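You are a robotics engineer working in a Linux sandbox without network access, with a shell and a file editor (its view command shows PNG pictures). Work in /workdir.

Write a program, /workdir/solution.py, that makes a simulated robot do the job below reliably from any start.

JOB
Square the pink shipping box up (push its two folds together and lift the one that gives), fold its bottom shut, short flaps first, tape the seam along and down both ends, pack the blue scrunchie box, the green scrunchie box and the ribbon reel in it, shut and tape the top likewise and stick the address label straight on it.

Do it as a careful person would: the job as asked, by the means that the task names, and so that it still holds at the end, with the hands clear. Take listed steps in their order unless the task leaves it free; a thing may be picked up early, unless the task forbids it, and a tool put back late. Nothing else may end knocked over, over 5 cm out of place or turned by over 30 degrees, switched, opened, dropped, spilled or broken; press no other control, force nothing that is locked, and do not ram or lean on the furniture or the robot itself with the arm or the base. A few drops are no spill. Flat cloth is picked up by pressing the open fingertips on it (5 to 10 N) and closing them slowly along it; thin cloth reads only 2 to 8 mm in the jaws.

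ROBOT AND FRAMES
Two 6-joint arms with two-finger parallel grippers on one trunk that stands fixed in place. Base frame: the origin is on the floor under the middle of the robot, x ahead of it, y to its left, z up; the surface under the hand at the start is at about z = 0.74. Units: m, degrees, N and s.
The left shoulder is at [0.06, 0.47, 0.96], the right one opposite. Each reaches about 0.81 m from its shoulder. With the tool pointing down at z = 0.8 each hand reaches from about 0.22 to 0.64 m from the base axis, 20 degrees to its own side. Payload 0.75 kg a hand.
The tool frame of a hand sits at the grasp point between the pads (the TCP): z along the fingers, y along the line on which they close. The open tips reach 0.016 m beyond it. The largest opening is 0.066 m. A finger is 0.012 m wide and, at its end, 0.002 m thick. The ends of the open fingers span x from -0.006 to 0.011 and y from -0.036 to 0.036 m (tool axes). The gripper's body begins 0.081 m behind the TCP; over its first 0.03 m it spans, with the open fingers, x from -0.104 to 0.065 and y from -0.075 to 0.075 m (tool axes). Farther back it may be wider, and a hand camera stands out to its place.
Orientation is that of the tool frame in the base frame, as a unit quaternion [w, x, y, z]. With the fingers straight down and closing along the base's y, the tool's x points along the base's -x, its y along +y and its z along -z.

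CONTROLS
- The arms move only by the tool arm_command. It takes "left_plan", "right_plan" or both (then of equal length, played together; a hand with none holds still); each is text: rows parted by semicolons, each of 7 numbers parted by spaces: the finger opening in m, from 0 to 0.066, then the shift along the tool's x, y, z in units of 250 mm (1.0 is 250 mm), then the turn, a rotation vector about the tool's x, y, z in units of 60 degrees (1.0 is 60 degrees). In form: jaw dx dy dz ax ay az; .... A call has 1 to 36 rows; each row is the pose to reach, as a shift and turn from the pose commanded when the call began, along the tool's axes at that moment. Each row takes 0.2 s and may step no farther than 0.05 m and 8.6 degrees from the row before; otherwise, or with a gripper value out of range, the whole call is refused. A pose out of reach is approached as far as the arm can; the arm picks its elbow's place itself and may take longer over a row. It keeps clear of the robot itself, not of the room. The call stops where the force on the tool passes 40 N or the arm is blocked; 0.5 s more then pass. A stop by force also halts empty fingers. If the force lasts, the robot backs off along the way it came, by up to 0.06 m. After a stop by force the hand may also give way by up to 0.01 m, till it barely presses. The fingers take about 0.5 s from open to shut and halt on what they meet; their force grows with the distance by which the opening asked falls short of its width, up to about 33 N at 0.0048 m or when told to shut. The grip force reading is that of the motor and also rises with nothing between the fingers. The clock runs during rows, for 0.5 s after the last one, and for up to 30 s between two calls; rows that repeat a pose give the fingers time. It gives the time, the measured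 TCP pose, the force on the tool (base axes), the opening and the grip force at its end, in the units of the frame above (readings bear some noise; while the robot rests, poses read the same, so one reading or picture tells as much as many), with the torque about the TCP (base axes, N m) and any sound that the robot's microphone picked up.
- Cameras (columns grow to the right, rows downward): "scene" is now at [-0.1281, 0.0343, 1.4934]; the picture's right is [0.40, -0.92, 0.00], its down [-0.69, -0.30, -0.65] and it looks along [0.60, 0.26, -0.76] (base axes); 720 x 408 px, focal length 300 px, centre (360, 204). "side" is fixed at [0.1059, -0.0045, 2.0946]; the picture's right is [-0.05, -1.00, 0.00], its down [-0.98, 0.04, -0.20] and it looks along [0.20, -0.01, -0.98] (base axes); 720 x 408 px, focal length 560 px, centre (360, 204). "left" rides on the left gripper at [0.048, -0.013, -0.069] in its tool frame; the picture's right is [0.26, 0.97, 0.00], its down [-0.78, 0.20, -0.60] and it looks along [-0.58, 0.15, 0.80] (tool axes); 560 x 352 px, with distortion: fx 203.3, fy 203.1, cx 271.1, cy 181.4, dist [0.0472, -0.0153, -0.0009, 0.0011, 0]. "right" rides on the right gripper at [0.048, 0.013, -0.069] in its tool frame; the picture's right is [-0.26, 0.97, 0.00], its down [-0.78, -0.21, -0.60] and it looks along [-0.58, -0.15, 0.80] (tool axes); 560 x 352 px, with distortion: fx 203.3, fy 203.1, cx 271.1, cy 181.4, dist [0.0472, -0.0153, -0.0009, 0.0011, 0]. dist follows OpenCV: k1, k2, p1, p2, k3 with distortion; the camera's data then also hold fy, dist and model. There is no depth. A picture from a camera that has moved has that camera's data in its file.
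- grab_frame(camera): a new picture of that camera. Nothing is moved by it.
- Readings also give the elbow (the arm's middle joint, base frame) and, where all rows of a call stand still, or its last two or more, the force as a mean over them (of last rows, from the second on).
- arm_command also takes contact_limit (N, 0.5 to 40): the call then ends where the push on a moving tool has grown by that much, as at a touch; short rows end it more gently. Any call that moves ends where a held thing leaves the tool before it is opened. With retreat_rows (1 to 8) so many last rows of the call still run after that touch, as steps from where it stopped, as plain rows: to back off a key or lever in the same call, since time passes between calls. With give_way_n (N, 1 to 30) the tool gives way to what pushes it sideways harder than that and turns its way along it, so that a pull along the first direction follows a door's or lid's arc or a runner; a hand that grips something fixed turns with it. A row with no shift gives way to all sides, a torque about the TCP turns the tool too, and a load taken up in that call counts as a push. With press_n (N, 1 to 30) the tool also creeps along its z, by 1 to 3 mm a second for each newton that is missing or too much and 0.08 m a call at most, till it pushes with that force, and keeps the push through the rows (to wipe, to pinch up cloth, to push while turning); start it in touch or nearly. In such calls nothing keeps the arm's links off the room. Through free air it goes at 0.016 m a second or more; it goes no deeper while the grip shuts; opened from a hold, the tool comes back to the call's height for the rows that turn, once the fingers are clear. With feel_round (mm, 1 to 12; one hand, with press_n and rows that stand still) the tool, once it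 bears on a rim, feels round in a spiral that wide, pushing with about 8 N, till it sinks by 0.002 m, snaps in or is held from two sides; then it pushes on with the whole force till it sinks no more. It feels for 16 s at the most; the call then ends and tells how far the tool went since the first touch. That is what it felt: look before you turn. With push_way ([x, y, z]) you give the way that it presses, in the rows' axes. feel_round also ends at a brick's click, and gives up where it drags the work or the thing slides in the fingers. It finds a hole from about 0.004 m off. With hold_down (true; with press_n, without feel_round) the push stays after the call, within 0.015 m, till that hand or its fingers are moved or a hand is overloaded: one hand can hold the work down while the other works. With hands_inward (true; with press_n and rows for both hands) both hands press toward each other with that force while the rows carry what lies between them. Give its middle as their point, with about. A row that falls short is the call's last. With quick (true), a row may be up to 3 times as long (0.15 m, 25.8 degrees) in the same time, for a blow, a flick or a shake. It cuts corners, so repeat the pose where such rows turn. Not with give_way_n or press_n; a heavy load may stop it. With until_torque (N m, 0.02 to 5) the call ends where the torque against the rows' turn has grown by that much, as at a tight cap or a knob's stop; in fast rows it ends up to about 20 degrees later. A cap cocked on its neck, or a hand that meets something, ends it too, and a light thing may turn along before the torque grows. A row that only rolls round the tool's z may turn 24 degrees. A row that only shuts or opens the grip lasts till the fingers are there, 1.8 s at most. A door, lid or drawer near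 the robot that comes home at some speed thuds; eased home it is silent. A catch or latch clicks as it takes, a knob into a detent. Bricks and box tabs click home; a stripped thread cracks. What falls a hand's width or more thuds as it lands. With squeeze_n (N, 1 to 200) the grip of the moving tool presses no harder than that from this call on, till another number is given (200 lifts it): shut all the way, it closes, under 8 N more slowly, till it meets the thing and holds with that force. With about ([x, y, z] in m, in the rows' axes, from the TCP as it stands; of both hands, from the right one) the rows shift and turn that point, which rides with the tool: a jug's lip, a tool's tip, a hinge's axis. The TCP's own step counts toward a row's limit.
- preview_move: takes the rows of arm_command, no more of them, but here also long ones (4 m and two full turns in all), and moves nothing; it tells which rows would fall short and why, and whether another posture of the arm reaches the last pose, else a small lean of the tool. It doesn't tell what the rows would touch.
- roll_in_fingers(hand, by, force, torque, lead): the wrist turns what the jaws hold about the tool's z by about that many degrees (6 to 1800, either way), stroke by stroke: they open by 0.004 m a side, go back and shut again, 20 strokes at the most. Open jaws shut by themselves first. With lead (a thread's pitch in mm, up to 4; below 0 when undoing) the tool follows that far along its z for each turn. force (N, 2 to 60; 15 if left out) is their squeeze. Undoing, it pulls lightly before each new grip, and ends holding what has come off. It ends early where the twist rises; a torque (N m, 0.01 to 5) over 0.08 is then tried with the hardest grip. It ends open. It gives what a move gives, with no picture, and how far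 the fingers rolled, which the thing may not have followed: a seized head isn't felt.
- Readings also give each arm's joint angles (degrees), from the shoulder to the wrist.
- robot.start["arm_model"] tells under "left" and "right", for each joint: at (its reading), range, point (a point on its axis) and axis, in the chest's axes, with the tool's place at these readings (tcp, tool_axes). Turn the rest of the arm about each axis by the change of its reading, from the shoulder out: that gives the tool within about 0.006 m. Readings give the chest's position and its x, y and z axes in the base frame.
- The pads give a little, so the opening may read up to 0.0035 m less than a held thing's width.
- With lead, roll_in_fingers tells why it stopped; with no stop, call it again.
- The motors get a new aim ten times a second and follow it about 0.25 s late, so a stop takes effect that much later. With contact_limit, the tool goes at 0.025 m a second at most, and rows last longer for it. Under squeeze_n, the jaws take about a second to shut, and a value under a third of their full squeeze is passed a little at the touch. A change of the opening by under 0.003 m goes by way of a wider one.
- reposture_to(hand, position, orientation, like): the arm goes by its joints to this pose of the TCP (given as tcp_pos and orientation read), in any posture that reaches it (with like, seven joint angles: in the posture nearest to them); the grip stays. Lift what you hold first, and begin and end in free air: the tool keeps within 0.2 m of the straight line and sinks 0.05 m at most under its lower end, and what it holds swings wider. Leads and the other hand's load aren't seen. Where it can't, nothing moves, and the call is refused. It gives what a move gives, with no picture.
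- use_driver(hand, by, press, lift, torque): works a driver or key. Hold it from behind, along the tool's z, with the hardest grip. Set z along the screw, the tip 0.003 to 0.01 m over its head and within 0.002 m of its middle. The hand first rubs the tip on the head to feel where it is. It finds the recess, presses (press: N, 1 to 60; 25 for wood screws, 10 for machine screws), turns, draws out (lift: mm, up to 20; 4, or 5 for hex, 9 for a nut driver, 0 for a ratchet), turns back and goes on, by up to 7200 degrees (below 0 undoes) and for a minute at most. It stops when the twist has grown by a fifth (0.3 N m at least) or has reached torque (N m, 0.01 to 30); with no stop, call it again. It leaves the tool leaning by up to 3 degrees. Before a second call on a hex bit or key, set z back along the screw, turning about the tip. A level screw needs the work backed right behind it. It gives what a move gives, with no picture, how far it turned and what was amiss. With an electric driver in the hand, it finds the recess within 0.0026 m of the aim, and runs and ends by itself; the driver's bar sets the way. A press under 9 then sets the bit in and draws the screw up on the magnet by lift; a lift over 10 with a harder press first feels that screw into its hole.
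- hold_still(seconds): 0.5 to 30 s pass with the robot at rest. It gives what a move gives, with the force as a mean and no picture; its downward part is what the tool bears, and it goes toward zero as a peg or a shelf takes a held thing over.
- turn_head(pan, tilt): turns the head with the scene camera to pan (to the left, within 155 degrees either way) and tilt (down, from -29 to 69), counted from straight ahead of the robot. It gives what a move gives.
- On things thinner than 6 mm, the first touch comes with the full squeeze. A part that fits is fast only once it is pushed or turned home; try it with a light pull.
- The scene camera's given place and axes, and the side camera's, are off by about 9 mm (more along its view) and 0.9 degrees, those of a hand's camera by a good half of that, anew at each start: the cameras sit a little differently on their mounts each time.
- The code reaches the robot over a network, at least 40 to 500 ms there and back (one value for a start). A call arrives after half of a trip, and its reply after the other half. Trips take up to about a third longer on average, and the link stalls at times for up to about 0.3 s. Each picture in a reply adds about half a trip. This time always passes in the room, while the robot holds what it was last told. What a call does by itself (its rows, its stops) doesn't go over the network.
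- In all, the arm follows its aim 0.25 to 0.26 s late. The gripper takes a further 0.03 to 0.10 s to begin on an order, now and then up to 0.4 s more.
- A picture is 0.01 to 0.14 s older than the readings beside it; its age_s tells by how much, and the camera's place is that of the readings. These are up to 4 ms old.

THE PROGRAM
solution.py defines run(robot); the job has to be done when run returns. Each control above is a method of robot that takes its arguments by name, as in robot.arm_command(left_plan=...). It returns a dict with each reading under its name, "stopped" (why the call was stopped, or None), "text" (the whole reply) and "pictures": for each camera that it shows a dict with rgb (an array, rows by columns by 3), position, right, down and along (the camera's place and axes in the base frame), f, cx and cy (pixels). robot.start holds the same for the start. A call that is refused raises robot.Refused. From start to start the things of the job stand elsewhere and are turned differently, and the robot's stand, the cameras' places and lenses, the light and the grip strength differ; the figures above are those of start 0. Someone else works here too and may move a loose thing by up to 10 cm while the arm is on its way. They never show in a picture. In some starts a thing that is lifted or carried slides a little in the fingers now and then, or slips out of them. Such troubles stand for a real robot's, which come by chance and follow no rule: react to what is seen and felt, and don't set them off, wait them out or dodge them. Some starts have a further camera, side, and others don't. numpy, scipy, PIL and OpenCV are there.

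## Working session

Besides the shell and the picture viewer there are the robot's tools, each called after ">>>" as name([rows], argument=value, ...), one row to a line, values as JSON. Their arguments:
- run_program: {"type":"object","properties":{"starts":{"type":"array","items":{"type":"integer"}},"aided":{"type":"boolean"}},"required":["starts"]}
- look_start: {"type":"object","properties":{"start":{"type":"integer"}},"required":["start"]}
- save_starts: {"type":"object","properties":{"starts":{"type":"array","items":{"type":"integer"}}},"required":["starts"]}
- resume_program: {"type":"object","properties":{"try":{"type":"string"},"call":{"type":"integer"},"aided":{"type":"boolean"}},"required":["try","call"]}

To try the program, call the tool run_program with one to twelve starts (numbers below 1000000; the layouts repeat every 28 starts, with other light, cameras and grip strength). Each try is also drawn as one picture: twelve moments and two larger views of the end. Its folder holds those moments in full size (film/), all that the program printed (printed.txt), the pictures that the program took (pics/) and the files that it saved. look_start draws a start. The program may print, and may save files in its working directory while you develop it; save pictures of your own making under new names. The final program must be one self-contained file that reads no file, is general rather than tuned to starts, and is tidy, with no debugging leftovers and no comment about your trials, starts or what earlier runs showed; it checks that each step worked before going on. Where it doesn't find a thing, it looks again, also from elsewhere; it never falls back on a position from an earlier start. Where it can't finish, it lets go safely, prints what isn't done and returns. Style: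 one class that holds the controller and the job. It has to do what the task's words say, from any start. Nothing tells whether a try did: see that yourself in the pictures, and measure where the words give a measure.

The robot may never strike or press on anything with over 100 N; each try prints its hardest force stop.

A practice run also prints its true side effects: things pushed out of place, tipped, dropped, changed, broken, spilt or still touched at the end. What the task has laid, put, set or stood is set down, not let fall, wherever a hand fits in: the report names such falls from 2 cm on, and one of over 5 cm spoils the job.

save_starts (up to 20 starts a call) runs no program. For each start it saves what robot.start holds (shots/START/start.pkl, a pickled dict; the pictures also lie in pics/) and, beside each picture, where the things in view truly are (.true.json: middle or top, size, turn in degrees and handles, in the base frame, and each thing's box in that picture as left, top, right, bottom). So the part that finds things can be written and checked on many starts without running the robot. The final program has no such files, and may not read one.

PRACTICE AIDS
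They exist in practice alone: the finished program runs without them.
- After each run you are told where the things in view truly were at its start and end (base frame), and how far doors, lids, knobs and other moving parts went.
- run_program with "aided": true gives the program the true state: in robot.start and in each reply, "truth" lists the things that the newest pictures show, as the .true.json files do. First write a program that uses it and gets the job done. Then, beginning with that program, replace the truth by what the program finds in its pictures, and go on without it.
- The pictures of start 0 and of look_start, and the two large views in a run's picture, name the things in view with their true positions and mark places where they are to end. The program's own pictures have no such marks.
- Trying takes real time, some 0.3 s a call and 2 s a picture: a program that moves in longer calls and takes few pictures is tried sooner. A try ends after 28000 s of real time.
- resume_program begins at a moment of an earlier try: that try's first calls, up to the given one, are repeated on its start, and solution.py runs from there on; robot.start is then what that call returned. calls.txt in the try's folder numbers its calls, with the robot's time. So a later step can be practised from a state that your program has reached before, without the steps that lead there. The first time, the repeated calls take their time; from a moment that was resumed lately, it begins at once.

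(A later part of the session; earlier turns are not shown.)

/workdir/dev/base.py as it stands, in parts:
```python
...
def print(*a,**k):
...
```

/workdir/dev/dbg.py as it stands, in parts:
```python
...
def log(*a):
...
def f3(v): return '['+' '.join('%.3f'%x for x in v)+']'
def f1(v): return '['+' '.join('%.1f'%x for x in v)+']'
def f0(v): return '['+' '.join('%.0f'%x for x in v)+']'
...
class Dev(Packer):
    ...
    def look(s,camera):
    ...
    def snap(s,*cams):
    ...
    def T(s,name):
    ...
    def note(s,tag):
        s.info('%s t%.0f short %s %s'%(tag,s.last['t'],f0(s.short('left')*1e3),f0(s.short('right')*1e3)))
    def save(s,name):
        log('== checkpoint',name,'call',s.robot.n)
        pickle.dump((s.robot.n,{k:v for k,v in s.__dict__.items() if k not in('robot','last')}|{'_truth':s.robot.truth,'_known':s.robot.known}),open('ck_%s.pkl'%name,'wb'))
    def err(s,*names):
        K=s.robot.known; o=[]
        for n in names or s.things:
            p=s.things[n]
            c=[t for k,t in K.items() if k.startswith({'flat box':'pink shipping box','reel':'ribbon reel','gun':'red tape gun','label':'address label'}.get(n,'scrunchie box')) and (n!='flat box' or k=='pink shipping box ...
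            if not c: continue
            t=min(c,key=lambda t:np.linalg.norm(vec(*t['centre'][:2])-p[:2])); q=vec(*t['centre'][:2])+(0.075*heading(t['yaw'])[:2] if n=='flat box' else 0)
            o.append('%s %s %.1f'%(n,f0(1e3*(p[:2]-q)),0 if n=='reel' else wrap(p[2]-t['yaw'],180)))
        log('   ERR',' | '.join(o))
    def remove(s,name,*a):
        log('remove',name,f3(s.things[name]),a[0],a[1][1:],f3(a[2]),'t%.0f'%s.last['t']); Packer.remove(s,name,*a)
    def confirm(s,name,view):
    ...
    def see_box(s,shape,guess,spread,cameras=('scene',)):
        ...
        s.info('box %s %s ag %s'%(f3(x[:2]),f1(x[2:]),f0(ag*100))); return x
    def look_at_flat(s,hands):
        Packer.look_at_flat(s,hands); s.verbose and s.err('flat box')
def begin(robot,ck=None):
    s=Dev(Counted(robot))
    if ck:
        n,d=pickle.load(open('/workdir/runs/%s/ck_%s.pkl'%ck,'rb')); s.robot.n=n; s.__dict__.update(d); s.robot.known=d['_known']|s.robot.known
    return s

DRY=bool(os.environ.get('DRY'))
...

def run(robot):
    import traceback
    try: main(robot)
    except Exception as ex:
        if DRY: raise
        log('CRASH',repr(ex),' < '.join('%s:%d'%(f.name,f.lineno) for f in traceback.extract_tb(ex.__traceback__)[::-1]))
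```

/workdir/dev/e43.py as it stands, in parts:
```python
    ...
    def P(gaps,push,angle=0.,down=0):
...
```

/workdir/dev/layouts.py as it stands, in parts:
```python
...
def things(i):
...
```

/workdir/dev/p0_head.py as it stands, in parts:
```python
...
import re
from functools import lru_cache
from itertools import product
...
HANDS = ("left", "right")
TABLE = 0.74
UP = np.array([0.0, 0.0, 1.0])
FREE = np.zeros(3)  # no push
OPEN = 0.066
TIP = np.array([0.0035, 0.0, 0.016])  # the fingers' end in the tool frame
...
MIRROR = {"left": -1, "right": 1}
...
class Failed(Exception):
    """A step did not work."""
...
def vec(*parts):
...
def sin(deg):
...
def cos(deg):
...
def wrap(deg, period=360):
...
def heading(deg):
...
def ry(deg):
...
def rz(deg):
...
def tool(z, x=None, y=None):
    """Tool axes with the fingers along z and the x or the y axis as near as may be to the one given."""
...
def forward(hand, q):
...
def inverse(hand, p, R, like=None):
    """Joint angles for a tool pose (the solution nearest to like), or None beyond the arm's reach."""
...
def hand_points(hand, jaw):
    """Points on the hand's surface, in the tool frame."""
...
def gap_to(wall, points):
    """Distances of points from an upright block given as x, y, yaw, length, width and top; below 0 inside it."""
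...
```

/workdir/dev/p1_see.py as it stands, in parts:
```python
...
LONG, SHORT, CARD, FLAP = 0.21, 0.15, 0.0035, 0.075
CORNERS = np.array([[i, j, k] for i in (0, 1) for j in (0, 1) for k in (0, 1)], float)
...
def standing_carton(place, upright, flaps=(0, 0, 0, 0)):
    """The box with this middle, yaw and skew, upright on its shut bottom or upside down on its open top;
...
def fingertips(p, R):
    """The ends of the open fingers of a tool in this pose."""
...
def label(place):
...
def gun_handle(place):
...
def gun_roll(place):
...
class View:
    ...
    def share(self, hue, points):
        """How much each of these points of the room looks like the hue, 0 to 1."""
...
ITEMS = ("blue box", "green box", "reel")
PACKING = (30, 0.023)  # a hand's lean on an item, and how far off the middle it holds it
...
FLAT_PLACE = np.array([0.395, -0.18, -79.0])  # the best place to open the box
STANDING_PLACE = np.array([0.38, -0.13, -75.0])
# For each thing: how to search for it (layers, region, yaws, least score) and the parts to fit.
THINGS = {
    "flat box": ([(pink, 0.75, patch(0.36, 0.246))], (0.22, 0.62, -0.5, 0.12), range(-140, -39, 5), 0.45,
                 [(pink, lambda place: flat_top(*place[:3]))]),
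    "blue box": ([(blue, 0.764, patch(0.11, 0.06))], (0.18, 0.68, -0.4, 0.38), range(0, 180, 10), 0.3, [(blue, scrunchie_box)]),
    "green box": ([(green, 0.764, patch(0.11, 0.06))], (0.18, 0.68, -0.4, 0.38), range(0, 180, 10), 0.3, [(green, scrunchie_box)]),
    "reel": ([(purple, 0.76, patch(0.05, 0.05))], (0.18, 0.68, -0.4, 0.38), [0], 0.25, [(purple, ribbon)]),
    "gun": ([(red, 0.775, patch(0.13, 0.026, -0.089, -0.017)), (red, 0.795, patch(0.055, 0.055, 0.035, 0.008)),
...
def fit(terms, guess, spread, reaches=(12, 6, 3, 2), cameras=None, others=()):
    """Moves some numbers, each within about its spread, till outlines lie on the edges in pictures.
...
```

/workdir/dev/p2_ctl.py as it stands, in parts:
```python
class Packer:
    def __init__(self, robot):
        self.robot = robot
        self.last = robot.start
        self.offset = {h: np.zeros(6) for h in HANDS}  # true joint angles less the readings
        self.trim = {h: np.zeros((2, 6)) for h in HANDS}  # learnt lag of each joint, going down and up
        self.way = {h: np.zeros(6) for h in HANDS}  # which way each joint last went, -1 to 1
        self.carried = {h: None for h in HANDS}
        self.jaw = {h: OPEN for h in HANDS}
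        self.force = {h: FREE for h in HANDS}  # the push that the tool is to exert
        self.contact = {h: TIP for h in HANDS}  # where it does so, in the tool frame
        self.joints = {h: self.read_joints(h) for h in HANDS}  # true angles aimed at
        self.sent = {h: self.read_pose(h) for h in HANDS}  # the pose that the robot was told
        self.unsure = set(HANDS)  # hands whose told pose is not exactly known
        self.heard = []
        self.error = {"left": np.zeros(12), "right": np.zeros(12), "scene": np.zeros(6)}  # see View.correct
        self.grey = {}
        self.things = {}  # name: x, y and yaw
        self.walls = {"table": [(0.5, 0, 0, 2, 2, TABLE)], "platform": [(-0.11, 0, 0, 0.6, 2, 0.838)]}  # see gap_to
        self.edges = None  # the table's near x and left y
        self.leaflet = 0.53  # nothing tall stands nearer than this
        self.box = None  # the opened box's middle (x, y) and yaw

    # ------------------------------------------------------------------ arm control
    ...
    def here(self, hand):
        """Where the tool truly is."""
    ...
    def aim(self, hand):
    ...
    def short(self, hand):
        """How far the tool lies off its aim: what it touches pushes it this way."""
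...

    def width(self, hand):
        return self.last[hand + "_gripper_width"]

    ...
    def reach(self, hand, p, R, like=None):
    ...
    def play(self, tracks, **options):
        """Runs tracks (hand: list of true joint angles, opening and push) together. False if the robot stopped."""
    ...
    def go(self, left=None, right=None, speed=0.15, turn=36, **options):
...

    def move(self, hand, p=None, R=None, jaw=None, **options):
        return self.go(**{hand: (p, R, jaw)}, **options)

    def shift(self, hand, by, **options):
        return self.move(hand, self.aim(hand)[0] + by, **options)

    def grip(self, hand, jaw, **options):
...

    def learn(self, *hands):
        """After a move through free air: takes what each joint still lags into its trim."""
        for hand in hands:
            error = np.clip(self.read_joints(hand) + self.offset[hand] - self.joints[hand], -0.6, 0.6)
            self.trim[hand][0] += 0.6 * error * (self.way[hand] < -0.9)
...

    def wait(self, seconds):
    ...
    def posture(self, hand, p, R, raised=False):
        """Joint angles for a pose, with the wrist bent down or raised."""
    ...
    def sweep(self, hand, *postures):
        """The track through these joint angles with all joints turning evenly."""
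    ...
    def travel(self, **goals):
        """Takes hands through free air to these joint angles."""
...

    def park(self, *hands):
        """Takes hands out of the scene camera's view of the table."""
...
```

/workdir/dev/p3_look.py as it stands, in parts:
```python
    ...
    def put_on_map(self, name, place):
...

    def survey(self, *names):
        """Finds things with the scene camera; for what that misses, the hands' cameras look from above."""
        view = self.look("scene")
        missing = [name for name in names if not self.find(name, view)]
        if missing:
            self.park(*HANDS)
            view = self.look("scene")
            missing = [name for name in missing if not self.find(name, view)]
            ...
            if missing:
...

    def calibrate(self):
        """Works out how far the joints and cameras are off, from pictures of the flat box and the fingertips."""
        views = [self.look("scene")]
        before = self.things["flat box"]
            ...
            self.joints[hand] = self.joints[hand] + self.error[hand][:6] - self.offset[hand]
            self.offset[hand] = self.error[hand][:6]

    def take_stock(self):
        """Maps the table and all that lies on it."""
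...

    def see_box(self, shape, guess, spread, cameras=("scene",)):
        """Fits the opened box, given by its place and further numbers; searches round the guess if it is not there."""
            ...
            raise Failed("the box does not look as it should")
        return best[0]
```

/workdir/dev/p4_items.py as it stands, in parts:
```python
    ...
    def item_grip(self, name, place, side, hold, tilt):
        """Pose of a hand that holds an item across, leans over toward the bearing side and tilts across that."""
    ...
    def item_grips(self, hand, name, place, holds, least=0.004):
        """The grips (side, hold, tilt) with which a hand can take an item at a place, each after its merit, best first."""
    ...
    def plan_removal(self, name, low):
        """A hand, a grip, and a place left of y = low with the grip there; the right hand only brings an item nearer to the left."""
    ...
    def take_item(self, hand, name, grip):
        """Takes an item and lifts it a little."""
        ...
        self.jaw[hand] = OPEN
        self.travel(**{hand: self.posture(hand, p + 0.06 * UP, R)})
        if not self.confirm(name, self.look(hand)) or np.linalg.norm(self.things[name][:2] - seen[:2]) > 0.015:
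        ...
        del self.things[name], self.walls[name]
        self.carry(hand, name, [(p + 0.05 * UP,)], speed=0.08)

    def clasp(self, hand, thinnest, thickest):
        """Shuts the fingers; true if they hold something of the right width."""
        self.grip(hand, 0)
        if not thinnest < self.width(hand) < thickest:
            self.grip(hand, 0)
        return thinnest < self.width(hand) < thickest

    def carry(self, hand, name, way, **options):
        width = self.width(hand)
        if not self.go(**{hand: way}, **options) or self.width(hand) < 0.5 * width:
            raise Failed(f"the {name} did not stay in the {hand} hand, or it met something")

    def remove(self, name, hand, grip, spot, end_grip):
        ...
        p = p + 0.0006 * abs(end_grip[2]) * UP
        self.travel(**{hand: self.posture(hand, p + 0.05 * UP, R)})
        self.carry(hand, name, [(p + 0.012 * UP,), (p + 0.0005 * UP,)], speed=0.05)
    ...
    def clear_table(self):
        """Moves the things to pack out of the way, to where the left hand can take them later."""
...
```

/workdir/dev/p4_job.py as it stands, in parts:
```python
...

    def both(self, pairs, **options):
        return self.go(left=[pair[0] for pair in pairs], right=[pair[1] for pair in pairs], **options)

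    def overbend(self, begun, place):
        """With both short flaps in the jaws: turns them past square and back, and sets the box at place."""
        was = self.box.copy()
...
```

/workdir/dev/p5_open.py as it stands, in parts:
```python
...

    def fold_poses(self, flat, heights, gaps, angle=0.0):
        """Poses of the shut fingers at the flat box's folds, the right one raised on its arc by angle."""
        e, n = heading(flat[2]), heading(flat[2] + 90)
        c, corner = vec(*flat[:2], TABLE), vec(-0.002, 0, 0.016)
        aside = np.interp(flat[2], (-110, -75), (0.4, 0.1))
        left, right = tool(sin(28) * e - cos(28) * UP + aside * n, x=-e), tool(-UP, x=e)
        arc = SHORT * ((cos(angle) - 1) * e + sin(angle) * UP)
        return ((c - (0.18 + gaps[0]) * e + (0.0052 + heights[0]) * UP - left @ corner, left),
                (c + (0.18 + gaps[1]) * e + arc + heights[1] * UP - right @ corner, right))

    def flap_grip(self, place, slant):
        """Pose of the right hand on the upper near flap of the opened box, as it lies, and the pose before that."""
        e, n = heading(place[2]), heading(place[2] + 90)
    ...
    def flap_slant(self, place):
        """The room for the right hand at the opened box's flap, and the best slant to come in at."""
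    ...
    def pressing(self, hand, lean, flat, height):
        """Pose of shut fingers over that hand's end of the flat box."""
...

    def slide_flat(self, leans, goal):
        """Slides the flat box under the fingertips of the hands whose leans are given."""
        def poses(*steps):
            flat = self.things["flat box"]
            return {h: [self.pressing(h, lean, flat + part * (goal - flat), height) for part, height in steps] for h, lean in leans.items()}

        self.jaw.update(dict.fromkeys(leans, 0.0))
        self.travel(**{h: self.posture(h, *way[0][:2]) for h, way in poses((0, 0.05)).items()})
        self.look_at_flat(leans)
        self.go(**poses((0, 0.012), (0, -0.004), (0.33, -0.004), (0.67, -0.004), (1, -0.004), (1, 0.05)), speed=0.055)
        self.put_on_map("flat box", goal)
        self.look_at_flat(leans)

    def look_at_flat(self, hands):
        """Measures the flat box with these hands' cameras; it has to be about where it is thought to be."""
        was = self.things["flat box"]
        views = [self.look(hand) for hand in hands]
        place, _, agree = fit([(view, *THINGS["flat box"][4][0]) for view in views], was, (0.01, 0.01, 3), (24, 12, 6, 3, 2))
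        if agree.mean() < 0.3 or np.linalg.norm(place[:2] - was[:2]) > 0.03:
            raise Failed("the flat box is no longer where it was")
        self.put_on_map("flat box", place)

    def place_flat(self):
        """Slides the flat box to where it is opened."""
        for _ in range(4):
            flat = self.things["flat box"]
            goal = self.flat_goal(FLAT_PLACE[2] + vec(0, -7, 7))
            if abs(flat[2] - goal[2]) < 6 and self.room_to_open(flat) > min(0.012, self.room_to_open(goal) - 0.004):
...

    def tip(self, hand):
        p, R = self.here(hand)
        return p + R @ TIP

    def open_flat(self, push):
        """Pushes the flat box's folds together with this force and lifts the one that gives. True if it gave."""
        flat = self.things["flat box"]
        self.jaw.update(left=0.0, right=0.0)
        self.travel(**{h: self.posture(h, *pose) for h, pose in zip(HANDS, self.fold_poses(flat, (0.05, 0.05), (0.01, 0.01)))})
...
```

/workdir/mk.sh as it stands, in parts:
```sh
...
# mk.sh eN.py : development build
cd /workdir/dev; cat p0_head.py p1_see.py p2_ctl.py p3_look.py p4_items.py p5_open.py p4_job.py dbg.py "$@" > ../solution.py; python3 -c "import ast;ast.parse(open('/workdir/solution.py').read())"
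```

```bash
cd /workdir/dev; mv p4_job.py old_job2.py; python3 - <<'E'
import re
s=open('p5_open.py').read()
a=s.index("    def fold_poses"); b=s.index("    def flap_grip")
s=s[:a]+'''    def fold_poses(self, flat, heights, gaps, angle=0.0):
        """Poses of the shut fingers at the flat box's folds, the right one raised on its arc by angle.
        They lean so that a corner of their tips bears on each crease: only there does a push open the box."""
        e, n = heading(flat[2]), heading(flat[2] + 90)
        c, corner = vec(*flat[:2], TABLE), vec(-0.002, 0, 0.016)
        lean, aside = np.interp(angle, (24, 48), (21, 28)), np.interp(flat[2], (-110, -75), (0.4, 0.1))
        left, right = tool(sin(lean) * e - cos(lean) * UP + aside * n, x=-e), tool(-sin(14) * e - cos(14) * UP, x=e)
        arc = SHORT * ((cos(angle) - 1) * e + sin(angle) * UP)
        return ((c - (0.18 + gaps[0]) * e + (0.011 * sin(lean) + heights[0]) * UP - left @ corner, left),
                (c + (0.18 + gaps[1]) * e + arc + (0.011 * sin(14) + heights[1]) * UP - right @ corner, right))

'''+s[b:]
a=s.index("    def slide_flat"); b=s.index("    def place_flat")
s=s[:a]+'''    def slide_flat(self, leans, goal):
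        """Slides the flat box under the fingertips of the hands whose leans are given."""
        def poses(*steps):
            flat = self.things["flat box"]
            return {h: [self.pressing(h, lean, flat + part * (goal - flat), height) for part, height in steps] for h, lean in leans.items()}

        self.jaw.update(dict.fromkeys(leans, 0.0))
        self.bring(**{hand: way[0] for hand, way in poses((0, 0.05)).items()})
        if self.sees_flat(leans):
            self.go(**poses((0, 0.012), (0, -0.004), (0.33, -0.004), (0.67, -0.004), (1, -0.004), (1, 0.05)), speed=0.055)
            self.put_on_map("flat box", goal)
            if self.sees_flat(leans):
                return
        self.withdraw(*HANDS)
        self.survey("flat box")

    def sees_flat(self, hands):
        """Measures the flat box with these hands' cameras; true if it is about where it was thought to be."""
        was = self.things["flat box"]
        views = [self.look(hand) for hand in hands]
        place, _, agree = fit([(view, *THINGS["flat box"][4][0]) for view in views], was, (0.01, 0.01, 3), (24, 12, 6, 3, 2))
        if agree.mean() < 0.3 or np.linalg.norm(place[:2] - was[:2]) > 0.03:
            return False
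        self.put_on_map("flat box", place)
        return True

'''+s[b:]
a=s.index("    def tip(self")
s=s[:a]+'''    def open_flat(self, attempt):
        """Pushes the flat box's folds together and lifts the one that gives, so far that the box stays open."""
        push, height = ((15, 0.005), (20, 0.0035), (22, 0.006))[attempt % 3]
        self.survey("flat box", *ITEMS, "gun")
        self.clear_table()
        self.place_flat()
        self.save("c")
        self.jaw.update(left=0.0, right=0.0)
        self.bring(*self.fold_poses(self.things["flat box"], (0.05, 0.05), (0.01, 0.01)))
        if not self.sees_flat(HANDS):
            raise Failed("the flat box is no longer where it was")
        flat = self.things["flat box"]
        e = heading(flat[2])
        self.both([self.fold_poses(flat, (over, over), (0.007, 0.009)) for over in (0.015, -0.005)], speed=0.04)
        heights = vec(-0.005, self.short("right")[2] - 0.005 + height)

        def poses(gap, push, angle=0.0):
            left, right = self.fold_poses(flat, heights, (0.007, gap), angle)
            return (*left, 0.0, 0.6 * push * e), (*right, 0.0, -push * e)

        self.both([poses(0.009, 0), poses(0.005, 0)], speed=0.03)
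        heights[1] -= self.short("right")[2]
        self.both([poses(-0.009, 0), poses(-0.009, push)], speed=0.03)
        before = self.span()
        self.note("pushed")
        gave = self.both([poses(-0.009, push, angle) for angle in range(3, 25, 3)], speed=0.02) and 0.005 < before - self.span() < 0.02
        self.note("lifted %.1f" % (1e3 * (before - self.span())))
        if not gave:
            self.both([poses(-0.009, 4), poses(0.009, 0)], speed=0.06)
            raise Failed("the flat box's fold does not give")
        self.both([poses(-0.009, 8, angle) for angle in (33, 48, 60, 68)], speed=0.1)
        self.wait(4)
        self.note("raised")
        p = self.aim("right")[0]
        self.go(left=(None, None, None, FREE), right=[(p + 0.016 * e + 0.006 * UP, None, None, FREE), (p + 0.06 * e + 0.06 * UP,)], speed=0.05)
        self.shift("left", 0.1 * UP - 0.015 * e)
        self.walls["flat box"] = [(*flat, 0.36, 0.246, 0.82)]
        self.park(*HANDS)
        self.box = self.see_box(lying_carton, vec(*(flat[:2] - 0.075 * e[:2]), flat[2], 26), (0.015, 0.015, 4, 8))
        if self.box[3] < 15:
            raise Failed("the box has fallen flat again")

    def stand_up(self, attempt):
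        """Takes the opened box by a bottom flap and stands it on its top flaps."""
        if attempt:
            self.box = self.see_box(lying_carton, self.box, (0.015, 0.015, 4, 4))
        slant = self.flap_slant(self.box)[1]
        before, _ = self.flap_grip(self.box, slant)
        self.jaw["right"] = 0.055
        self.bring(right=(before[0] + 0.06 * UP, before[1]))
        self.box = self.see_box(lying_carton, self.box, (0.01, 0.01, 3, 3), ("scene", "right"))
        before, (p, R) = self.flap_grip(self.box, slant)
        self.go(right=[before, (p, R)], speed=0.06)
        if not self.clasp("right", 0.001, 0.012):
            self.go(right=[(None, None, 0.055)] * 2 + [before], speed=0.06)
            raise Failed("the fingers missed the bottom flap")
        self.note("flap w%.1f" % (1e3 * self.width("right")))
        place = vec(*STANDING_PLACE, self.box[3])
        e, n = heading(place[2]), heading(place[2] + 90)
        down = vec(*place[:2], TABLE + 0.226) + SHORT / 2 * heading(place[2] + place[3])
        hanging = tool(-cos(slant) * UP - sin(slant) * e, y=n)
        self.carry("right", "box", 0.001, [(p + 0.1 * UP,), (p + 0.16 * UP,), (down + 0.035 * UP, hanging)], speed=0.1, turn=25)
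        self.note("hanging")
        self.carry("right", "box", 0.001, [(down - 0.003 * UP,)], speed=0.04)
        self.note("down")
        back = down - 0.06 * hanging[:, 2]
        self.go(right=[(None, None, 0.03)] * 2 + [(back,), (back + 0.05 * UP,)], speed=0.08)
        del self.things["flat box"], self.walls["flat box"]
        self.set_box(place)
        self.park("right")
        self.see_standing(doubt=1.5)
'''
open('p5_open.py','w').write(s)

s=open('p2_ctl.py').read()
s=s.replace('''        self.box = None  # the opened box's middle (x, y) and yaw
''','''        self.box = None  # the opened box's middle (x, y), its yaw and the angle between its walls
        self.upright = False
        self.flaps = (0, 0, 0, 0)  # see standing_carton
        self.gun_axes = self.gun_grip = None  # the held gun's axes in the tool frame; the pose in which it was taken
''')
s=s.replace('''    def width(self, hand):''','''    def tip(self, hand):
        p, R = self.here(hand)
        return p + R @ TIP

    def span(self):
        return np.linalg.norm(self.tip("left") - self.tip("right"))

    def width(self, hand):''')
s=s.replace('''    def move(self, hand, p=None''','''    def both(self, pairs, **options):
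        return self.go(left=[pair[0] for pair in pairs], right=[pair[1] for pair in pairs], **options)

    def move(self, hand, p=None''')
s=s.replace('''        return self.move(hand, self.aim(hand)[0] + by, **options)
''','''        return self.go(**{hand: (self.aim(hand)[0] + by, None, None, FREE)}, **options)
''')
s=s.replace('''    def learn(self''','''    def clasp(self, hand, thinnest, thickest):
        """Shuts the fingers; true if they hold something of the right width."""
        self.grip(hand, 0)
        if not thinnest < self.width(hand) < thickest:
            self.grip(hand, 0)
        return thinnest < self.width(hand) < thickest

    def carry(self, hand, name, thinnest, way, **options):
        if not self.go(**{hand: way}, **options) or self.width(hand) < thinnest:
            raise Failed(f"the {name} did not stay in the {hand} hand, or it met something")

    def learn(self''')
s=s.replace('''    def park(self''','''    def bring(self, left=None, right=None, raised=False):
        """Takes hands through free air to these poses."""
        self.travel(**{hand: self.posture(hand, *pose[:2], raised) for hand, pose in zip(HANDS, (left, right)) if pose})

    def park(self''')
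s+='''
    def withdraw(self, *hands):
        """Lets go, backs hands away from whatever they touch, and parks them."""
        for hand in hands:
            if 0.0008 < self.width(hand) and self.jaw[hand] == 0:
                self.grip(hand, min(self.width(hand) + 0.016, OPEN))
            self.carried[hand] = None
            p, R = self.aim(hand)
            for away in (0.04 * UP - 0.05 * R[:, 2], -0.05 * R[:, 2]):
                if self.room(hand, p, R) < 0.03 and inverse(hand, p + away, R) is not None:
                    self.shift(hand, away, speed=0.08)
                    break
        self.park(*hands)
'''
open('p2_ctl.py','w').write(s)

s=open('p4_items.py').read()
a=s.index("    def clasp"); b=s.index("    def remove")
s=s[:a]+s[b:]
s=s.replace('self.carry(hand, name, [','self.carry(hand, name, 0.02, [').replace("self.travel(**{hand: self.posture(hand, p + 0.06 * UP, R)})","self.bring(**{hand: (p + 0.06 * UP, R)})").replace("self.travel(**{hand: self.posture(hand, p + 0.05 * UP, R)})","self.bring(**{hand: (p + 0.05 * UP, R)})")
open('p4_items.py','w').write(s)

s=open('p3_look.py').read()
s=s.replace('def survey(self, *names):','def survey(self, *names, hands=HANDS):').replace('''            self.park(*HANDS)
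            view = self.look("scene")''','''            self.park(*hands)
            view = self.look("scene")''').replace('''            if missing:
                self.travel(**{hand: self.posture(hand, vec(x, y, 1.04), tool(-UP, x=vec(-1, 0, 0)))})''','''            if missing and hand in hands:
                self.bring(**{hand: (vec(x, y, 1.04), tool(-UP, x=vec(-1, 0, 0)))})''')
s=s.replace('''    def calibrate(self):
        """Works out how far the joints and cameras are off, from pictures of the flat box and the fingertips."""
''','''    def calibrate(self, attempt):
        """Works out how far the joints and cameras are off, from pictures of the flat box and the fingertips."""
        self.jaw.update(dict.fromkeys(HANDS, OPEN))
        self.take_stock()
''').replace('''            self.offset[hand] = self.error[hand][:6]
''','''            self.offset[hand] = self.error[hand][:6]
        self.take_stock()
''')
s=s.replace('''    def see_box(self, shape, guess, spread, cameras=("scene",)):''','''    def see_box(self, shape, guess, spread, cameras=("scene",)):''')
s+='''    def set_box(self, place):
        self.box = vec(*place)
        tall = self.rim() + FLAP * cos(min(self.flaps)) + 0.003
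        self.walls["box"] = [(*place[:3], LONG + 2 * CARD + SHORT * abs(cos(place[3])), SHORT * sin(place[3]) + 2 * CARD, tall)]

    def see_standing(self, *cameras, doubt=1.0):
        """Measures the standing box; gives how far it lies from where it was thought to be."""
        was = self.box
        self.set_box(self.see_box(lambda place: standing_carton(place, self.upright, self.flaps), was,
                                  doubt * vec(0.01, 0.01, 3, 2), cameras or ("scene",)))
        return np.linalg.norm((self.box - was)[:3] * (1, 1, 0.002))

    def rim(self):
        """The height of the standing box's long upper creases."""
        return 0.838 if self.upright else 0.912

    def frame(self):
        """The standing box's middle at the height of its rim, and its long and short axes."""
        return vec(*self.box[:2], self.rim()), heading(self.box[2]), heading(self.box[2] + 90)
'''
s=s.replace("        return best[0]\n    def set_box","        return best[0]\n\n    def set_box")
open('p3_look.py','w').write(s)

s=open('p1_see.py').read()
s=s.replace('''STANDING_PLACE = np.array([0.38, -0.13, -75.0])
''','''STANDING_PLACE = np.array([0.38, -0.13, -75.0])
SQUARE_PLACE = np.array([0.355, -0.105, -58.0])
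TAPING_PLACE = np.array([0.36, -0.15, -62.0])
PACKING_PLACE = np.array([0.335, -0.075, -90.0])
END = LONG / 2 + CARD  # from the box's middle to the outside of an end wall
GUN_GRIP = np.array([-0.045, -0.017, 0.766])  # the TCP's place on a gun that lies at the origin
ROLLER = np.array([0.138, -0.058, 0.769])
''')
open('p1_see.py','w').write(s)
E
cat > p6_box.py <<'E'

    # ------------------------------------------------------------------ squaring, folding and turning the box

    def short_flap_grips(self, place, over=0.0):
        """Poses of both hands on the upright short flaps of the box as it stands upside down."""
        c, e, t = vec(*place[:2], 0.962 + over), heading(place[2]), heading(place[2] + place[3])
        lean = np.interp(place[3], (27, 100), (20, 0))
        return (c - LONG / 2 * e, tool(sin(lean) * t - cos(lean) * UP, x=-t)), (c + LONG / 2 * e, tool(-UP, x=-t))

    def square(self, attempt):
        """Takes the box by its short flaps and bends its walls so far past square that they spring back to it."""
        if attempt:
            self.see_standing(doubt=2)
        self.jaw.update(left=0.03, right=0.03)
        self.bring(*self.short_flap_grips(self.box, 0.065))
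        self.see_standing("scene", *HANDS)
        was = self.box
        self.both([self.short_flap_grips(was, over) for over in (0.05, 0)], speed=0.08)
        self.both([[(None, None, 0.0)] * 2] * 3)
        self.note("gripped %.1f %.1f" % (1e3 * self.width("left"), 1e3 * self.width("right")))
        if not all(0.001 < self.width(hand) < 0.008 for hand in HANDS):
            raise Failed("the fingers missed the short flaps")
        places = [vec(*(was[:3] + min(1, 1.5 * part) * (SQUARE_PLACE - was[:3])), was[3] + part * (148 - was[3])) for part in np.linspace(0, 1, 7)]
        bent = self.both([self.short_flap_grips(place) for place in places[1:]], turn=30)
        if bent:
            self.wait(2.5 + 8 * attempt)
            self.note("bent")
            self.set_box((*SQUARE_PLACE, 90))
            self.both([self.short_flap_grips((*SQUARE_PLACE, angle)) for angle in (120, 93)], turn=30)
        self.both([[(None, None, 0.03)] * 2] * 3 + [[(self.aim(hand)[0] + 0.06 * UP,) for hand in HANDS]])
        self.see_standing("scene", *HANDS, doubt=2)
        if abs(self.box[3] - 90) > 5:
            raise Failed("the box is not square")

    def fold_short_flaps(self, seconds):
        """Bends both short flaps far into the box and holds them there, so that they stay down."""
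        def poses(angle, radius, gap=0.0, push=0.0):
            c, e, n = self.frame()
            pair = []
            for inward in (e, -e):
                lean = np.interp(angle, (90, 150), (25, 8))
                R = tool(sin(lean) * inward - cos(lean) * UP, x=-n)
                along, out = cos(angle) * UP + sin(angle) * inward, sin(angle) * UP - cos(angle) * inward
                tip = c - CARD * UP - 0.104 * inward + radius * along + (0.005 + gap) * out
                pair.append((tip - R @ TIP, R, 0.0, -push * out))
            return pair

        self.jaw.update(left=0.0, right=0.0)
        self.bring(*poses(0, 0.115, 0.02))
        self.both([poses(0, 0.095, 0.018), poses(0, 0.045, 0.014), poses(0, 0.045)])
        angles = np.linspace(18, 134 if self.upright else 143, 8)
        folded = self.both([poses(angle, np.interp(angle, (90, 143), (0.045, 0.04)), 0, 4) for angle in angles], speed=0.1)
        self.note("bent")
        if folded:
            self.wait(seconds)
            self.both([poses(110, 0.045), poses(85, 0.045), poses(70, 0.045, 0.02)], speed=0.1)
        self.flaps = (0, 80, 0, 80)
        e = self.frame()[1]
        self.go(**{hand: (self.aim(hand)[0] + 0.06 * UP + 0.05 * MIRROR[hand] * e, None, None, FREE) for hand in HANDS})
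        self.note("short flaps")
        if not folded:
            raise Failed("the short flaps do not fold")

    def long_flap_grip(self, side, angle, back=0.0):
        """Pose of the left hand on the end of the far (side 1) or near (-1) long flap, folded in by angle."""
        c, e, n = self.frame()
        out = cos(angle) * UP - side * sin(angle) * n
        R = tool(cos(20) * e - sin(20) * out, x=-out)
        return c + side * SHORT / 2 * n - 0.085 * e + 0.048 * out - back * R[:, 2] - 0.002 * UP, R

    def take_long_flap(self, side):
        self.go(left=[(*self.long_flap_grip(side, 0, 0.05), 0.03), self.long_flap_grip(side, 0)], speed=0.08)
        if not self.clasp("left", 0.001, 0.008):
            raise Failed("the fingers missed a long flap")

    def turn_long_flap(self, side):
        """Folds the held flap most of the way; if it jams, takes it back."""
        for angles in ((15, 30), (45, 60, 73)):
            if not self.go(left=[self.long_flap_grip(side, angle) for angle in angles], turn=25) or np.linalg.norm(self.short("left")) > 0.02:
                self.note("jam")
                self.go(left=[self.long_flap_grip(side, 0)], turn=25)
                raise Failed("a long flap jams")
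            self.note("long %d w%.1f" % (angles[-1], 1e3 * self.width("left")))

    def shut(self, attempt):
        """Folds the short flaps, then the long ones, and leaves the left hand holding them down."""
        if attempt:
            self.see_standing(doubt=2)
        self.fold_short_flaps(24 if self.upright or attempt else 16)
        self.save("g%d" % self.upright)
        p, R = self.long_flap_grip(1, 0, 0.07)
        self.park("right")
        self.jaw.update(left=0.03, right=OPEN)
        self.bring(left=(p + 0.03 * UP, R), raised=True)
        self.see_standing()
        self.take_long_flap(1)
        self.set_box((*TAPING_PLACE, self.box[3]))
        self.carry("left", "box", 0.001, [self.long_flap_grip(1, 0)], speed=0.06, turn=15)
        c, e, n = self.frame()
        level = tool(-UP, x=n)
        self.bring(right=(c + 0.05 * n + 0.14 * UP, level))
        self.see_standing("scene", "right")
        c, e, n = self.frame()
        spot = c - 0.035 * n - level @ TIP
        self.go(right=[(spot + 0.11 * UP,), (spot + 0.04 * UP,)], speed=0.1)
        self.learn("right")
        self.go(right=[(spot - self.short("right") * (1, 1, 0) - 0.009 * UP,)], speed=0.05)
        self.note("pressed")
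        self.turn_long_flap(1)
        beyond = spot + 0.04 * e + 0.065 * n
        self.go(right=[(spot + 0.045 * UP,), (beyond + 0.045 * UP,), (beyond + 0.02 * UP,)], speed=0.1)
        self.go(left=[(None, None, 0.012)] * 2 + [self.long_flap_grip(1, 73, 0.06)], speed=0.1)
        self.go(left=[(*self.long_flap_grip(-1, 0, 0.07), 0.03)], right=[(beyond - 0.001 * UP,)])
        self.take_long_flap(-1)
        self.turn_long_flap(-1)
        self.wait(4)
        self.go(left=[self.long_flap_grip(-1, 57), self.long_flap_grip(-1, 40), (None, None, 0.016), (None, None, 0.016),
                      self.long_flap_grip(-1, 40, 0.06)], turn=30)
        hold, slant = self.seam_hold()
        self.go(left=[(hold - 0.07 * e - 0.025 * n + 0.075 * UP, slant, OPEN), (hold - 0.025 * n + 0.07 * UP,)])
        self.go(left=[(hold - 0.014 * n + 0.04 * UP,), (hold + 0.012 * UP,), (hold,), (hold, None, None, -10 * UP)], speed=0.06)
        self.go(right=[(beyond + 0.04 * UP,), (beyond + 0.08 * UP + 0.05 * e - 0.03 * n, tool(-UP, x=n + 0.6 * e))])
        self.note("held")
        self.flaps = (90,) * 4
        self.set_box(self.box)
        if abs(self.short("left")[2]) > 0.012:
            raise Failed("the long flaps do not lie shut")

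    def seam_hold(self):
        """Pose of the open left hand with a fingertip on each shut long flap."""
        c, e, _ = self.frame()
        R = tool(cos(20) * e - sin(20) * UP, x=-UP)
        return c - 0.06 * e + 0.007 * UP - R @ TIP, R

    def turn_over(self, attempt):
        """Takes the box between both hands by its ends and stands it on its taped bottom."""
        def poses(middle, yaw, roll, gap=-0.002, push=11):
            e, down = heading(yaw), sin(roll) * heading(yaw + 90) - cos(roll) * UP
            pitch = (28 if roll < 90 else 40) * cos(roll)
            axes = [tool(cos(pitch) * inward + sin(pitch) * down, x=down) for inward in (e, -e)]
            return [(middle - (END + 0.0055 * abs(sin(pitch)) + gap) * inward - R @ TIP, R, OPEN, push * inward) for inward, R in zip((e, -e), axes)]

        def carry(way, **options):
            if not self.both(way, **options) or self.span() < LONG - 0.006:
                raise Failed("the box did not stay between the hands")
            self.note("carried %.0f" % (1e3 * self.span()))

        self.see_standing()
        self.jaw.update(dict.fromkeys(HANDS, OPEN))
        self.bring(*poses(self.frame()[0] - 0.02 * UP, self.box[2], 0, 0.05, 0), raised=True)
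        self.see_standing()
        start, yaw = self.frame()[0] - 0.062 * UP, self.box[2]
        self.both([poses(start, yaw, 0, gap, 0) for gap in (0.03, 0.012)], speed=0.08)
        self.learn(*HANDS)
        carry([poses(start, yaw, 0, 0, 0), poses(start, yaw, 0), poses(start + 0.02 * UP, yaw, 0)], speed=0.04)
        high, end = vec(0.36, -0.12, 0.92), vec(*PACKING_PLACE[:2], TABLE + 0.065)
        carry([poses(high, -80, roll) for roll in range(0, 181, 10)] + [poses(end + 0.025 * UP, PACKING_PLACE[2], 180)], speed=0.08, turn=30)
        carry([poses(end - 0.003 * UP, PACKING_PLACE[2], 180)], speed=0.03)
        self.both([poses(end + over * UP, PACKING_PLACE[2], 180, gap, 0) for over, gap in ((0, 0.003), (0, 0.02), (0.08, 0.06))], speed=0.06)
        self.upright, self.flaps = True, (0, 0, 0, 0)
        self.set_box((*PACKING_PLACE, self.box[3]))
        self.park(*HANDS)
        self.see_standing(doubt=1.5)
E
cat > p7_tape.py <<'E'

    # ------------------------------------------------------------------ taping

    def gun_grip_at(self, place):
        """Pose of the right hand on the handle of a gun that lies at this place."""
        u = heading(place[2])
        return vec(*place[:2], 0) + rz(place[2]) @ GUN_GRIP, tool(cos(55) * u - sin(55) * UP, x=-u)

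    def take_gun(self, attempt):
        if attempt:
            self.survey("gun", hands=["right"])
        seen = self.things["gun"]
        p, R = self.gun_grip_at(seen)
        self.jaw["right"] = 0.05
        self.bring(right=(p - 0.06 * R[:, 2] + 0.06 * UP, R), raised=True)
        if not self.confirm("gun", self.look("right")) or np.linalg.norm(self.things["gun"][:2] - seen[:2]) > 0.02:
            raise Failed("the tape gun is no longer where it was")
        self.err("gun")
        place = self.things["gun"]
        p, R = self.gun_grip_at(place)
        self.move("right", p - 0.045 * R[:, 2], R, speed=0.1)
        self.learn("right")
        if not self.move("right", p, speed=0.06) or not self.clasp("right", 0.019, 0.025):
            raise Failed("the fingers missed the tape gun's handle")
        self.gun_place, self.gun_axes = place, R.T @ rz(place[2]) @ ry(3)
        body = np.vstack([*gun_handle((0, 0, 0)), gun_roll((0, 0, 0))[0][::3], ROLLER + 0.027 * UP, ROLLER - 0.027 * UP])
        self.carried["right"] = 0.3, self.gun_axes @ vec(0.07, 0.015, 0), (body - GUN_GRIP) @ self.gun_axes.T
        self.contact["right"] = self.gun_axes @ (ROLLER - GUN_GRIP)
        del self.walls["gun"]
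        self.carry("right", "tape gun", 0.015, [(p + 0.02 * UP,), (p + 0.12 * UP, R @ ry(20))], speed=0.08)

    def return_gun(self):
        p, R = self.gun_grip_at(self.gun_place)
        self.bring(right=(p + 0.12 * UP, R @ ry(20)), raised=True)
        self.go(right=[(p + 0.02 * UP, R), (p + 0.001 * UP,)], speed=0.06)
        self.carried["right"], self.contact["right"] = None, TIP
        self.grip("right", 0.05)
        self.go(right=[(p - 0.05 * R[:, 2],), (p - 0.06 * R[:, 2] + 0.1 * UP, R @ ry(15))])
        self.put_on_map("gun", self.gun_place)

    def gun_pose(self, along, height, lean, against=0.0, down=0.0):
        """Way point of the right hand that has the roller's middle this far along the seam and over the flaps,
        and pushes with it along the seam and down."""
        c, e, n = self.frame()
        R = np.column_stack([sin(lean) * e - cos(lean) * UP, cos(lean) * e + sin(lean) * UP, -n]) @ self.gun_axes.T
        return c + along * e + (0.003 + height) * UP - R @ self.contact["right"], R, None, against * e - down * UP

    def see_held_gun(self):
        """Measures how the gun sits in the hand."""
        view, (p, R) = self.look("scene"), self.here("right")

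        def placed(points, slip):
            return p + slip[3:] + (points - GUN_GRIP + vec(slip[1], 0, slip[2])) @ (R @ self.gun_axes @ ry(slip[0])).T

        terms = [(view, hue, lambda slip, shape=shape: [placed(shape((0, 0, 0))[0], slip)]) for hue, shape in THINGS["gun"][4]]
        slip, _, agree = fit(terms, np.zeros(6), (4, 0.004, 0.003, 0.003, 0.003, 0.003), (10, 6, 3, 2))
        self.gun_note(slip, agree, placed)
        if agree.mean() > 0.3:
            self.contact["right"] = (placed(ROLLER, slip) - p) @ R
            self.gun_axes = self.gun_axes @ ry(slip[0])

    def roll(self, *spots, speed=0.035):
        """Takes the roller through these spots (see gun_pose); gives how often tape was heard to come off."""
        self.heard = []
        self.carry("right", "tape gun", 0.015, [self.gun_pose(*spot) for spot in spots], speed=speed, turn=15)
        self.roll_note()
        return self.heard.count("rip")

    def lay_tape(self, attempt):
        """With the left hand holding the flaps: rolls tape up the right end, along the seam and down the left end."""
        wall, top, push = END + 0.009, 0.009, 9 + 2 * attempt
        self.bring(right=self.gun_pose(END + 0.03, 0.055, 7), raised=True)
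        self.see_held_gun()
        self.go(left=(None, None, None, -22 * UP))
        self.see_standing()
        self.save("t%d" % self.upright)
        self.roll((wall + 0.022, 0.03, 7), (wall + 0.016, -0.05, 7), speed=0.08)
        self.learn("right")
        self.roll((wall, -0.05, 7), (wall, -0.05, 7, -push))
        self.roll((wall, -0.002, 7, -push))
        self.roll((END + 0.004, 0.016, 8), (END - 0.008, 0.015, 10), (END - 0.01, top, 13, 0, 9), (0.024, top, 20, 0, 9))
        c, e, n = self.frame()
        slant = tool(0.5 * e - 0.5 * n - 0.7 * UP, x=-UP)
        spot = c - 0.02 * e + 0.056 * n + 0.003 * UP - slant @ TIP
        self.shift("left", 0.055 * UP)
        self.play({"left": self.sweep("left", self.reach("left", spot + 0.05 * UP - 0.03 * e + 0.02 * n, slant, self.joints["left"]))})
        self.go(left=[(spot + 0.02 * UP, slant, 0.0), (spot,), (spot, None, None, -20 * UP)], speed=0.05)
        self.see_standing()
        self.roll((-0.05, top, 24, 0, 9), (-END + 0.01, top, 40, 0, 8), (-END - 0.012, top, 42, 0, 4), (-END - 0.03, 0.002, 45))
        self.roll((-END - 0.025, -0.003, 50), (-wall, -0.004, 50), (-wall, -0.004, 50, push))
        self.roll((-wall, -0.028, 58, push), (-wall, -0.053, 62, push))
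        self.roll((-wall, -0.053, 62), (-END - 0.03, -0.05, 52), (-END - 0.04, -0.03, 35), (-END - 0.035, 0.04, 20))
        self.roll((0, 0.06, 20), (0.1, 0.06, 10), speed=0.08)
        self.shift("left", 0.06 * UP)

    def tape_missing(self):
        """The parts of the box on which the cameras see no tape where it should be."""
        c, e, n = self.frame()
        self.jaw.update(dict.fromkeys(HANDS, OPEN))
        self.bring(*[(c - 0.18 * inward + 0.085 * UP, tool(cos(70) * inward - sin(70) * UP, x=-inward)) for inward in (e, -e)])
        views = {hand: self.look(hand) for hand in HANDS}
        self.park(*HANDS)
        self.see_standing()
        c, e, n = self.frame()
        parts = {"seam": (self.look("scene"), [c + along * e + 0.004 * UP for along in np.linspace(-0.09, 0.09, 19)])}
        for hand in HANDS:
            parts[hand + " end"] = views[hand], [c + MIRROR[hand] * END * e - down * UP for down in np.linspace(0.012, 0.032, 5)]
        self.tape_note(parts)
        return [name for name, (view, line) in parts.items()
                if view.share(amber, np.array([[spot + across * n for across in (-0.005, 0, 0.005)] for spot in line])).mean() < 0.8]

    def tape(self, attempt):
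        """Tapes the shut flaps and puts the gun back."""
        if attempt:
            self.see_standing()
            hold, slant = self.seam_hold()
            self.jaw["left"] = OPEN
            self.bring(left=(hold + 0.07 * UP, slant), raised=True)
            self.go(left=[(hold + 0.012 * UP,), (hold,), (hold, None, None, -10 * UP)], speed=0.06)
        self.persist(self.take_gun, ["right"])
        try:
            self.lay_tape(attempt)
        finally:
            self.return_gun()
        missing = self.tape_missing()
        if missing:
            raise Failed("no tape is seen on the " + " and the ".join(missing))
E
cat > p8_pack.py <<'E'

    # ------------------------------------------------------------------ packing and labelling

    def in_box(self, name):
        """Looks into the box; true if the item is there."""
        c, e, n = self.frame()
        self.bring(left=(c - 0.02 * e - 0.02 * n + 0.13 * UP, tool(0.3 * e - UP, x=-n)))
        spots = [c + along * e + across * n - 0.05 * UP for along, across in product(np.arange(-0.1, 0.1, 0.004), np.arange(-0.07, 0.07, 0.004))]
        area = self.look("left").share(THINGS[name][4][0][0], np.array(spots)).sum() * 0.004**2
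        self.note("area %.1f" % (1e4 * area))
        return area > 0.0005

    def pack(self, name, attempt):
        """Sets an item into the box: the scrunchie boxes side by side, the reel on them between the short flaps."""
        if attempt and self.in_box(name):
            return
        self.park("left")
        self.survey(name)
        grips = self.item_grips("left", name, self.things[name], [PACKING], -0.005)
        if not grips:
            plan = self.plan_removal(name, 0.054)
            if plan:
                self.remove(name, *plan)
            raise Failed(f"the {name} lies where it cannot be taken for packing")
        self.take_item("left", name, grips[0][1])
        along, across, floor, tilt = {"blue box": (0.04, 0.011, 0.748, 15), "green box": (-0.028, 0.011, 0.748, -7), "reel": (0, 0.025, 0.782, 4)}[name]

        def poses():
            c, e, n = self.frame()
            (p, R), (_, steep) = (self.item_grip(name, c + along * e + across * n, self.box[2] - 90, PACKING, -angle) for angle in (tilt, tilt + 15))
            p = p + (floor - TABLE + 0.0007 * abs(tilt)) * UP
            return (vec(*p[:2], 0.97), steep), (vec(*p[:2], 0.9), R), (p + 0.02 * UP, R), (p, R)

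        self.bring(left=poses()[0])
        self.see_standing()
        high, inside, low, down = poses()
        self.carry("left", name, 0.02, [high, inside], speed=0.06)
        self.learn("left")
        self.carry("left", name, 0.02, [low, down], speed=0.04)
        self.note("down")
        self.grip("left", 0.061)
        self.carried["left"] = None
        self.go(left=[inside, high], speed=0.08)
        if not self.in_box(name):
            raise Failed(f"the {name} is not in the box")
        self.items_note()

    def label_grip(self, place, ahead, over=0.002, twist=0.0):
        """Pose of the left hand with its tips this far ahead of the label's middle."""
        R = tool(cos(12) * heading(place[2] + twist) - sin(12) * UP, x=heading(place[2] + twist - 90))
        return vec(*place[:2], 0.816 + over) + ahead * heading(place[2]) - R @ TIP, R

    def take_label(self, attempt):
        """Pinches the label's free edge and twists it off its feeder."""
        self.survey("label")
        seen = self.things["label"]
        self.jaw["left"] = 0.02
        self.bring(left=(vec(*seen[:2], 0.9) - 0.085 * heading(seen[2]), tool(0.2 * heading(seen[2]) - UP, x=-heading(seen[2]))))
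        if not self.confirm("label", self.look("left")):
            raise Failed("the label is no longer where it was")
        self.err("label")
        place = self.things["label"]
        room = {way: min(self.fits("left", [self.label_grip(place, -0.016, twist=twist) for twist in (0, 25 * way)], True, ignore=["label"]), 0.012)
                for way in (1, -1)}
        ways = sorted(room, key=room.get, reverse=True)
        self.bring(left=self.label_grip(place, -0.07, 0.03), raised=True)
        self.go(left=[self.label_grip(place, -0.05)], speed=0.08)
        self.learn("left")
        self.go(left=[self.label_grip(place, -0.016)], speed=0.05)
        self.grip("left", 0)
        for twist in [24 * way for way in ways if room[way] > 0 or way == ways[0]]:
            self.go(left=[self.label_grip(place, -0.016, twist=twist)], turn=8)
            self.label_note("twisted %d" % twist)
            self.go(left=[self.label_grip(place, -0.016, 0.022, twist)], speed=0.03)
            self.label_note("lifted")
            if self.short("left")[2] > -0.008:
                self.go(left=[self.label_grip(place, -0.05, 0.035, twist), self.label_grip(place, -0.08, 0.07)], speed=0.05)
                return twist
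            self.go(left=[self.label_grip(place, -0.016, twist=twist), self.label_grip(place, -0.016)], speed=0.03, turn=15)
        self.go(left=[(None, None, 0.02)] * 2 + [self.label_grip(place, -0.06)], speed=0.05)
        raise Failed("the label does not come off its feeder")

    def see_label(self, view, middle, yaw, droop):
        """Measures a label that is near this place and hangs down ahead by about droop degrees.
        Gives its middle and its yaw, or None."""
        def sheet(x):
            return [x[:3] + label((0, 0, 0))[0] * (1, 1, 0) @ (rz(x[3]) @ ry(x[4])).T + 0.0003 * CORNERS[:, 2:] * UP]

        fits = [fit([(view, white, sheet)], (*middle, yaw + turn, droop), (0.008, 0.008, 0.003, 10, droop + 1), (20, 12, 6, 3, 2)) for turn in (0, -15, 15)]
        x, _, agree = max(fits, key=lambda result: result[2][0])
        self.label_note("seen %s %s %.2f" % (f3(x[:3]), f1(x[3:]), agree[0]))
        return (x[:3], x[3]) if agree[0] > 0.3 else None

    def stick_label(self, attempt):
        """Lays the label square on the near flap and presses it down."""
        twist = self.take_label(attempt)
        self.save("l")
        self.see_standing()
        c, e, n = self.frame()
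        middle = c - 0.033 * n + 0.003 * UP
        slip, aside = -0.6 * twist, 0.0

        def pose(over, pitch):
            R = tool(cos(pitch) * heading(self.box[2] - slip) - sin(pitch) * UP, y=-UP)
            return middle - 0.016 * e - aside * n + over * UP - R @ TIP, R

        self.bring(left=pose(0.05, 15), raised=True)
        self.jaw["right"] = OPEN
        self.bring(right=(middle + 0.085 * e + 0.1 * UP, tool(-0.15 * e - UP, x=e)))
        seen = self.see_label(self.look("right"), middle + 0.042 * UP, self.box[2], 15)
        if not seen:
            raise Failed("the label is not in the fingers")
        slip += seen[1] - self.box[2]
        aside = (seen[0] - self.tip("left") - 0.016 * heading(seen[1])) @ n
        self.go(left=[pose(0.04, 20), pose(0.022, 30), pose(0.006, 35)], speed=0.03)
        self.label_note("laid")
        flat = tool(-0.5 * e - UP, x=e)

        def press(along, across=0.0):
            p = middle + along * e + across * n + 0.002 * UP - flat @ TIP
            return [(p + 0.012 * UP, flat, None, FREE), (p,), (p, None, None, -8 * UP)]

        self.jaw["right"] = 0.04
        self.go(right=[(press(0.02)[0][0] + 0.03 * UP, flat), *press(0.02)], speed=0.06)
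        self.label_note("pressed")
        self.grip("left", 0.008)
        p, R = self.aim("left")
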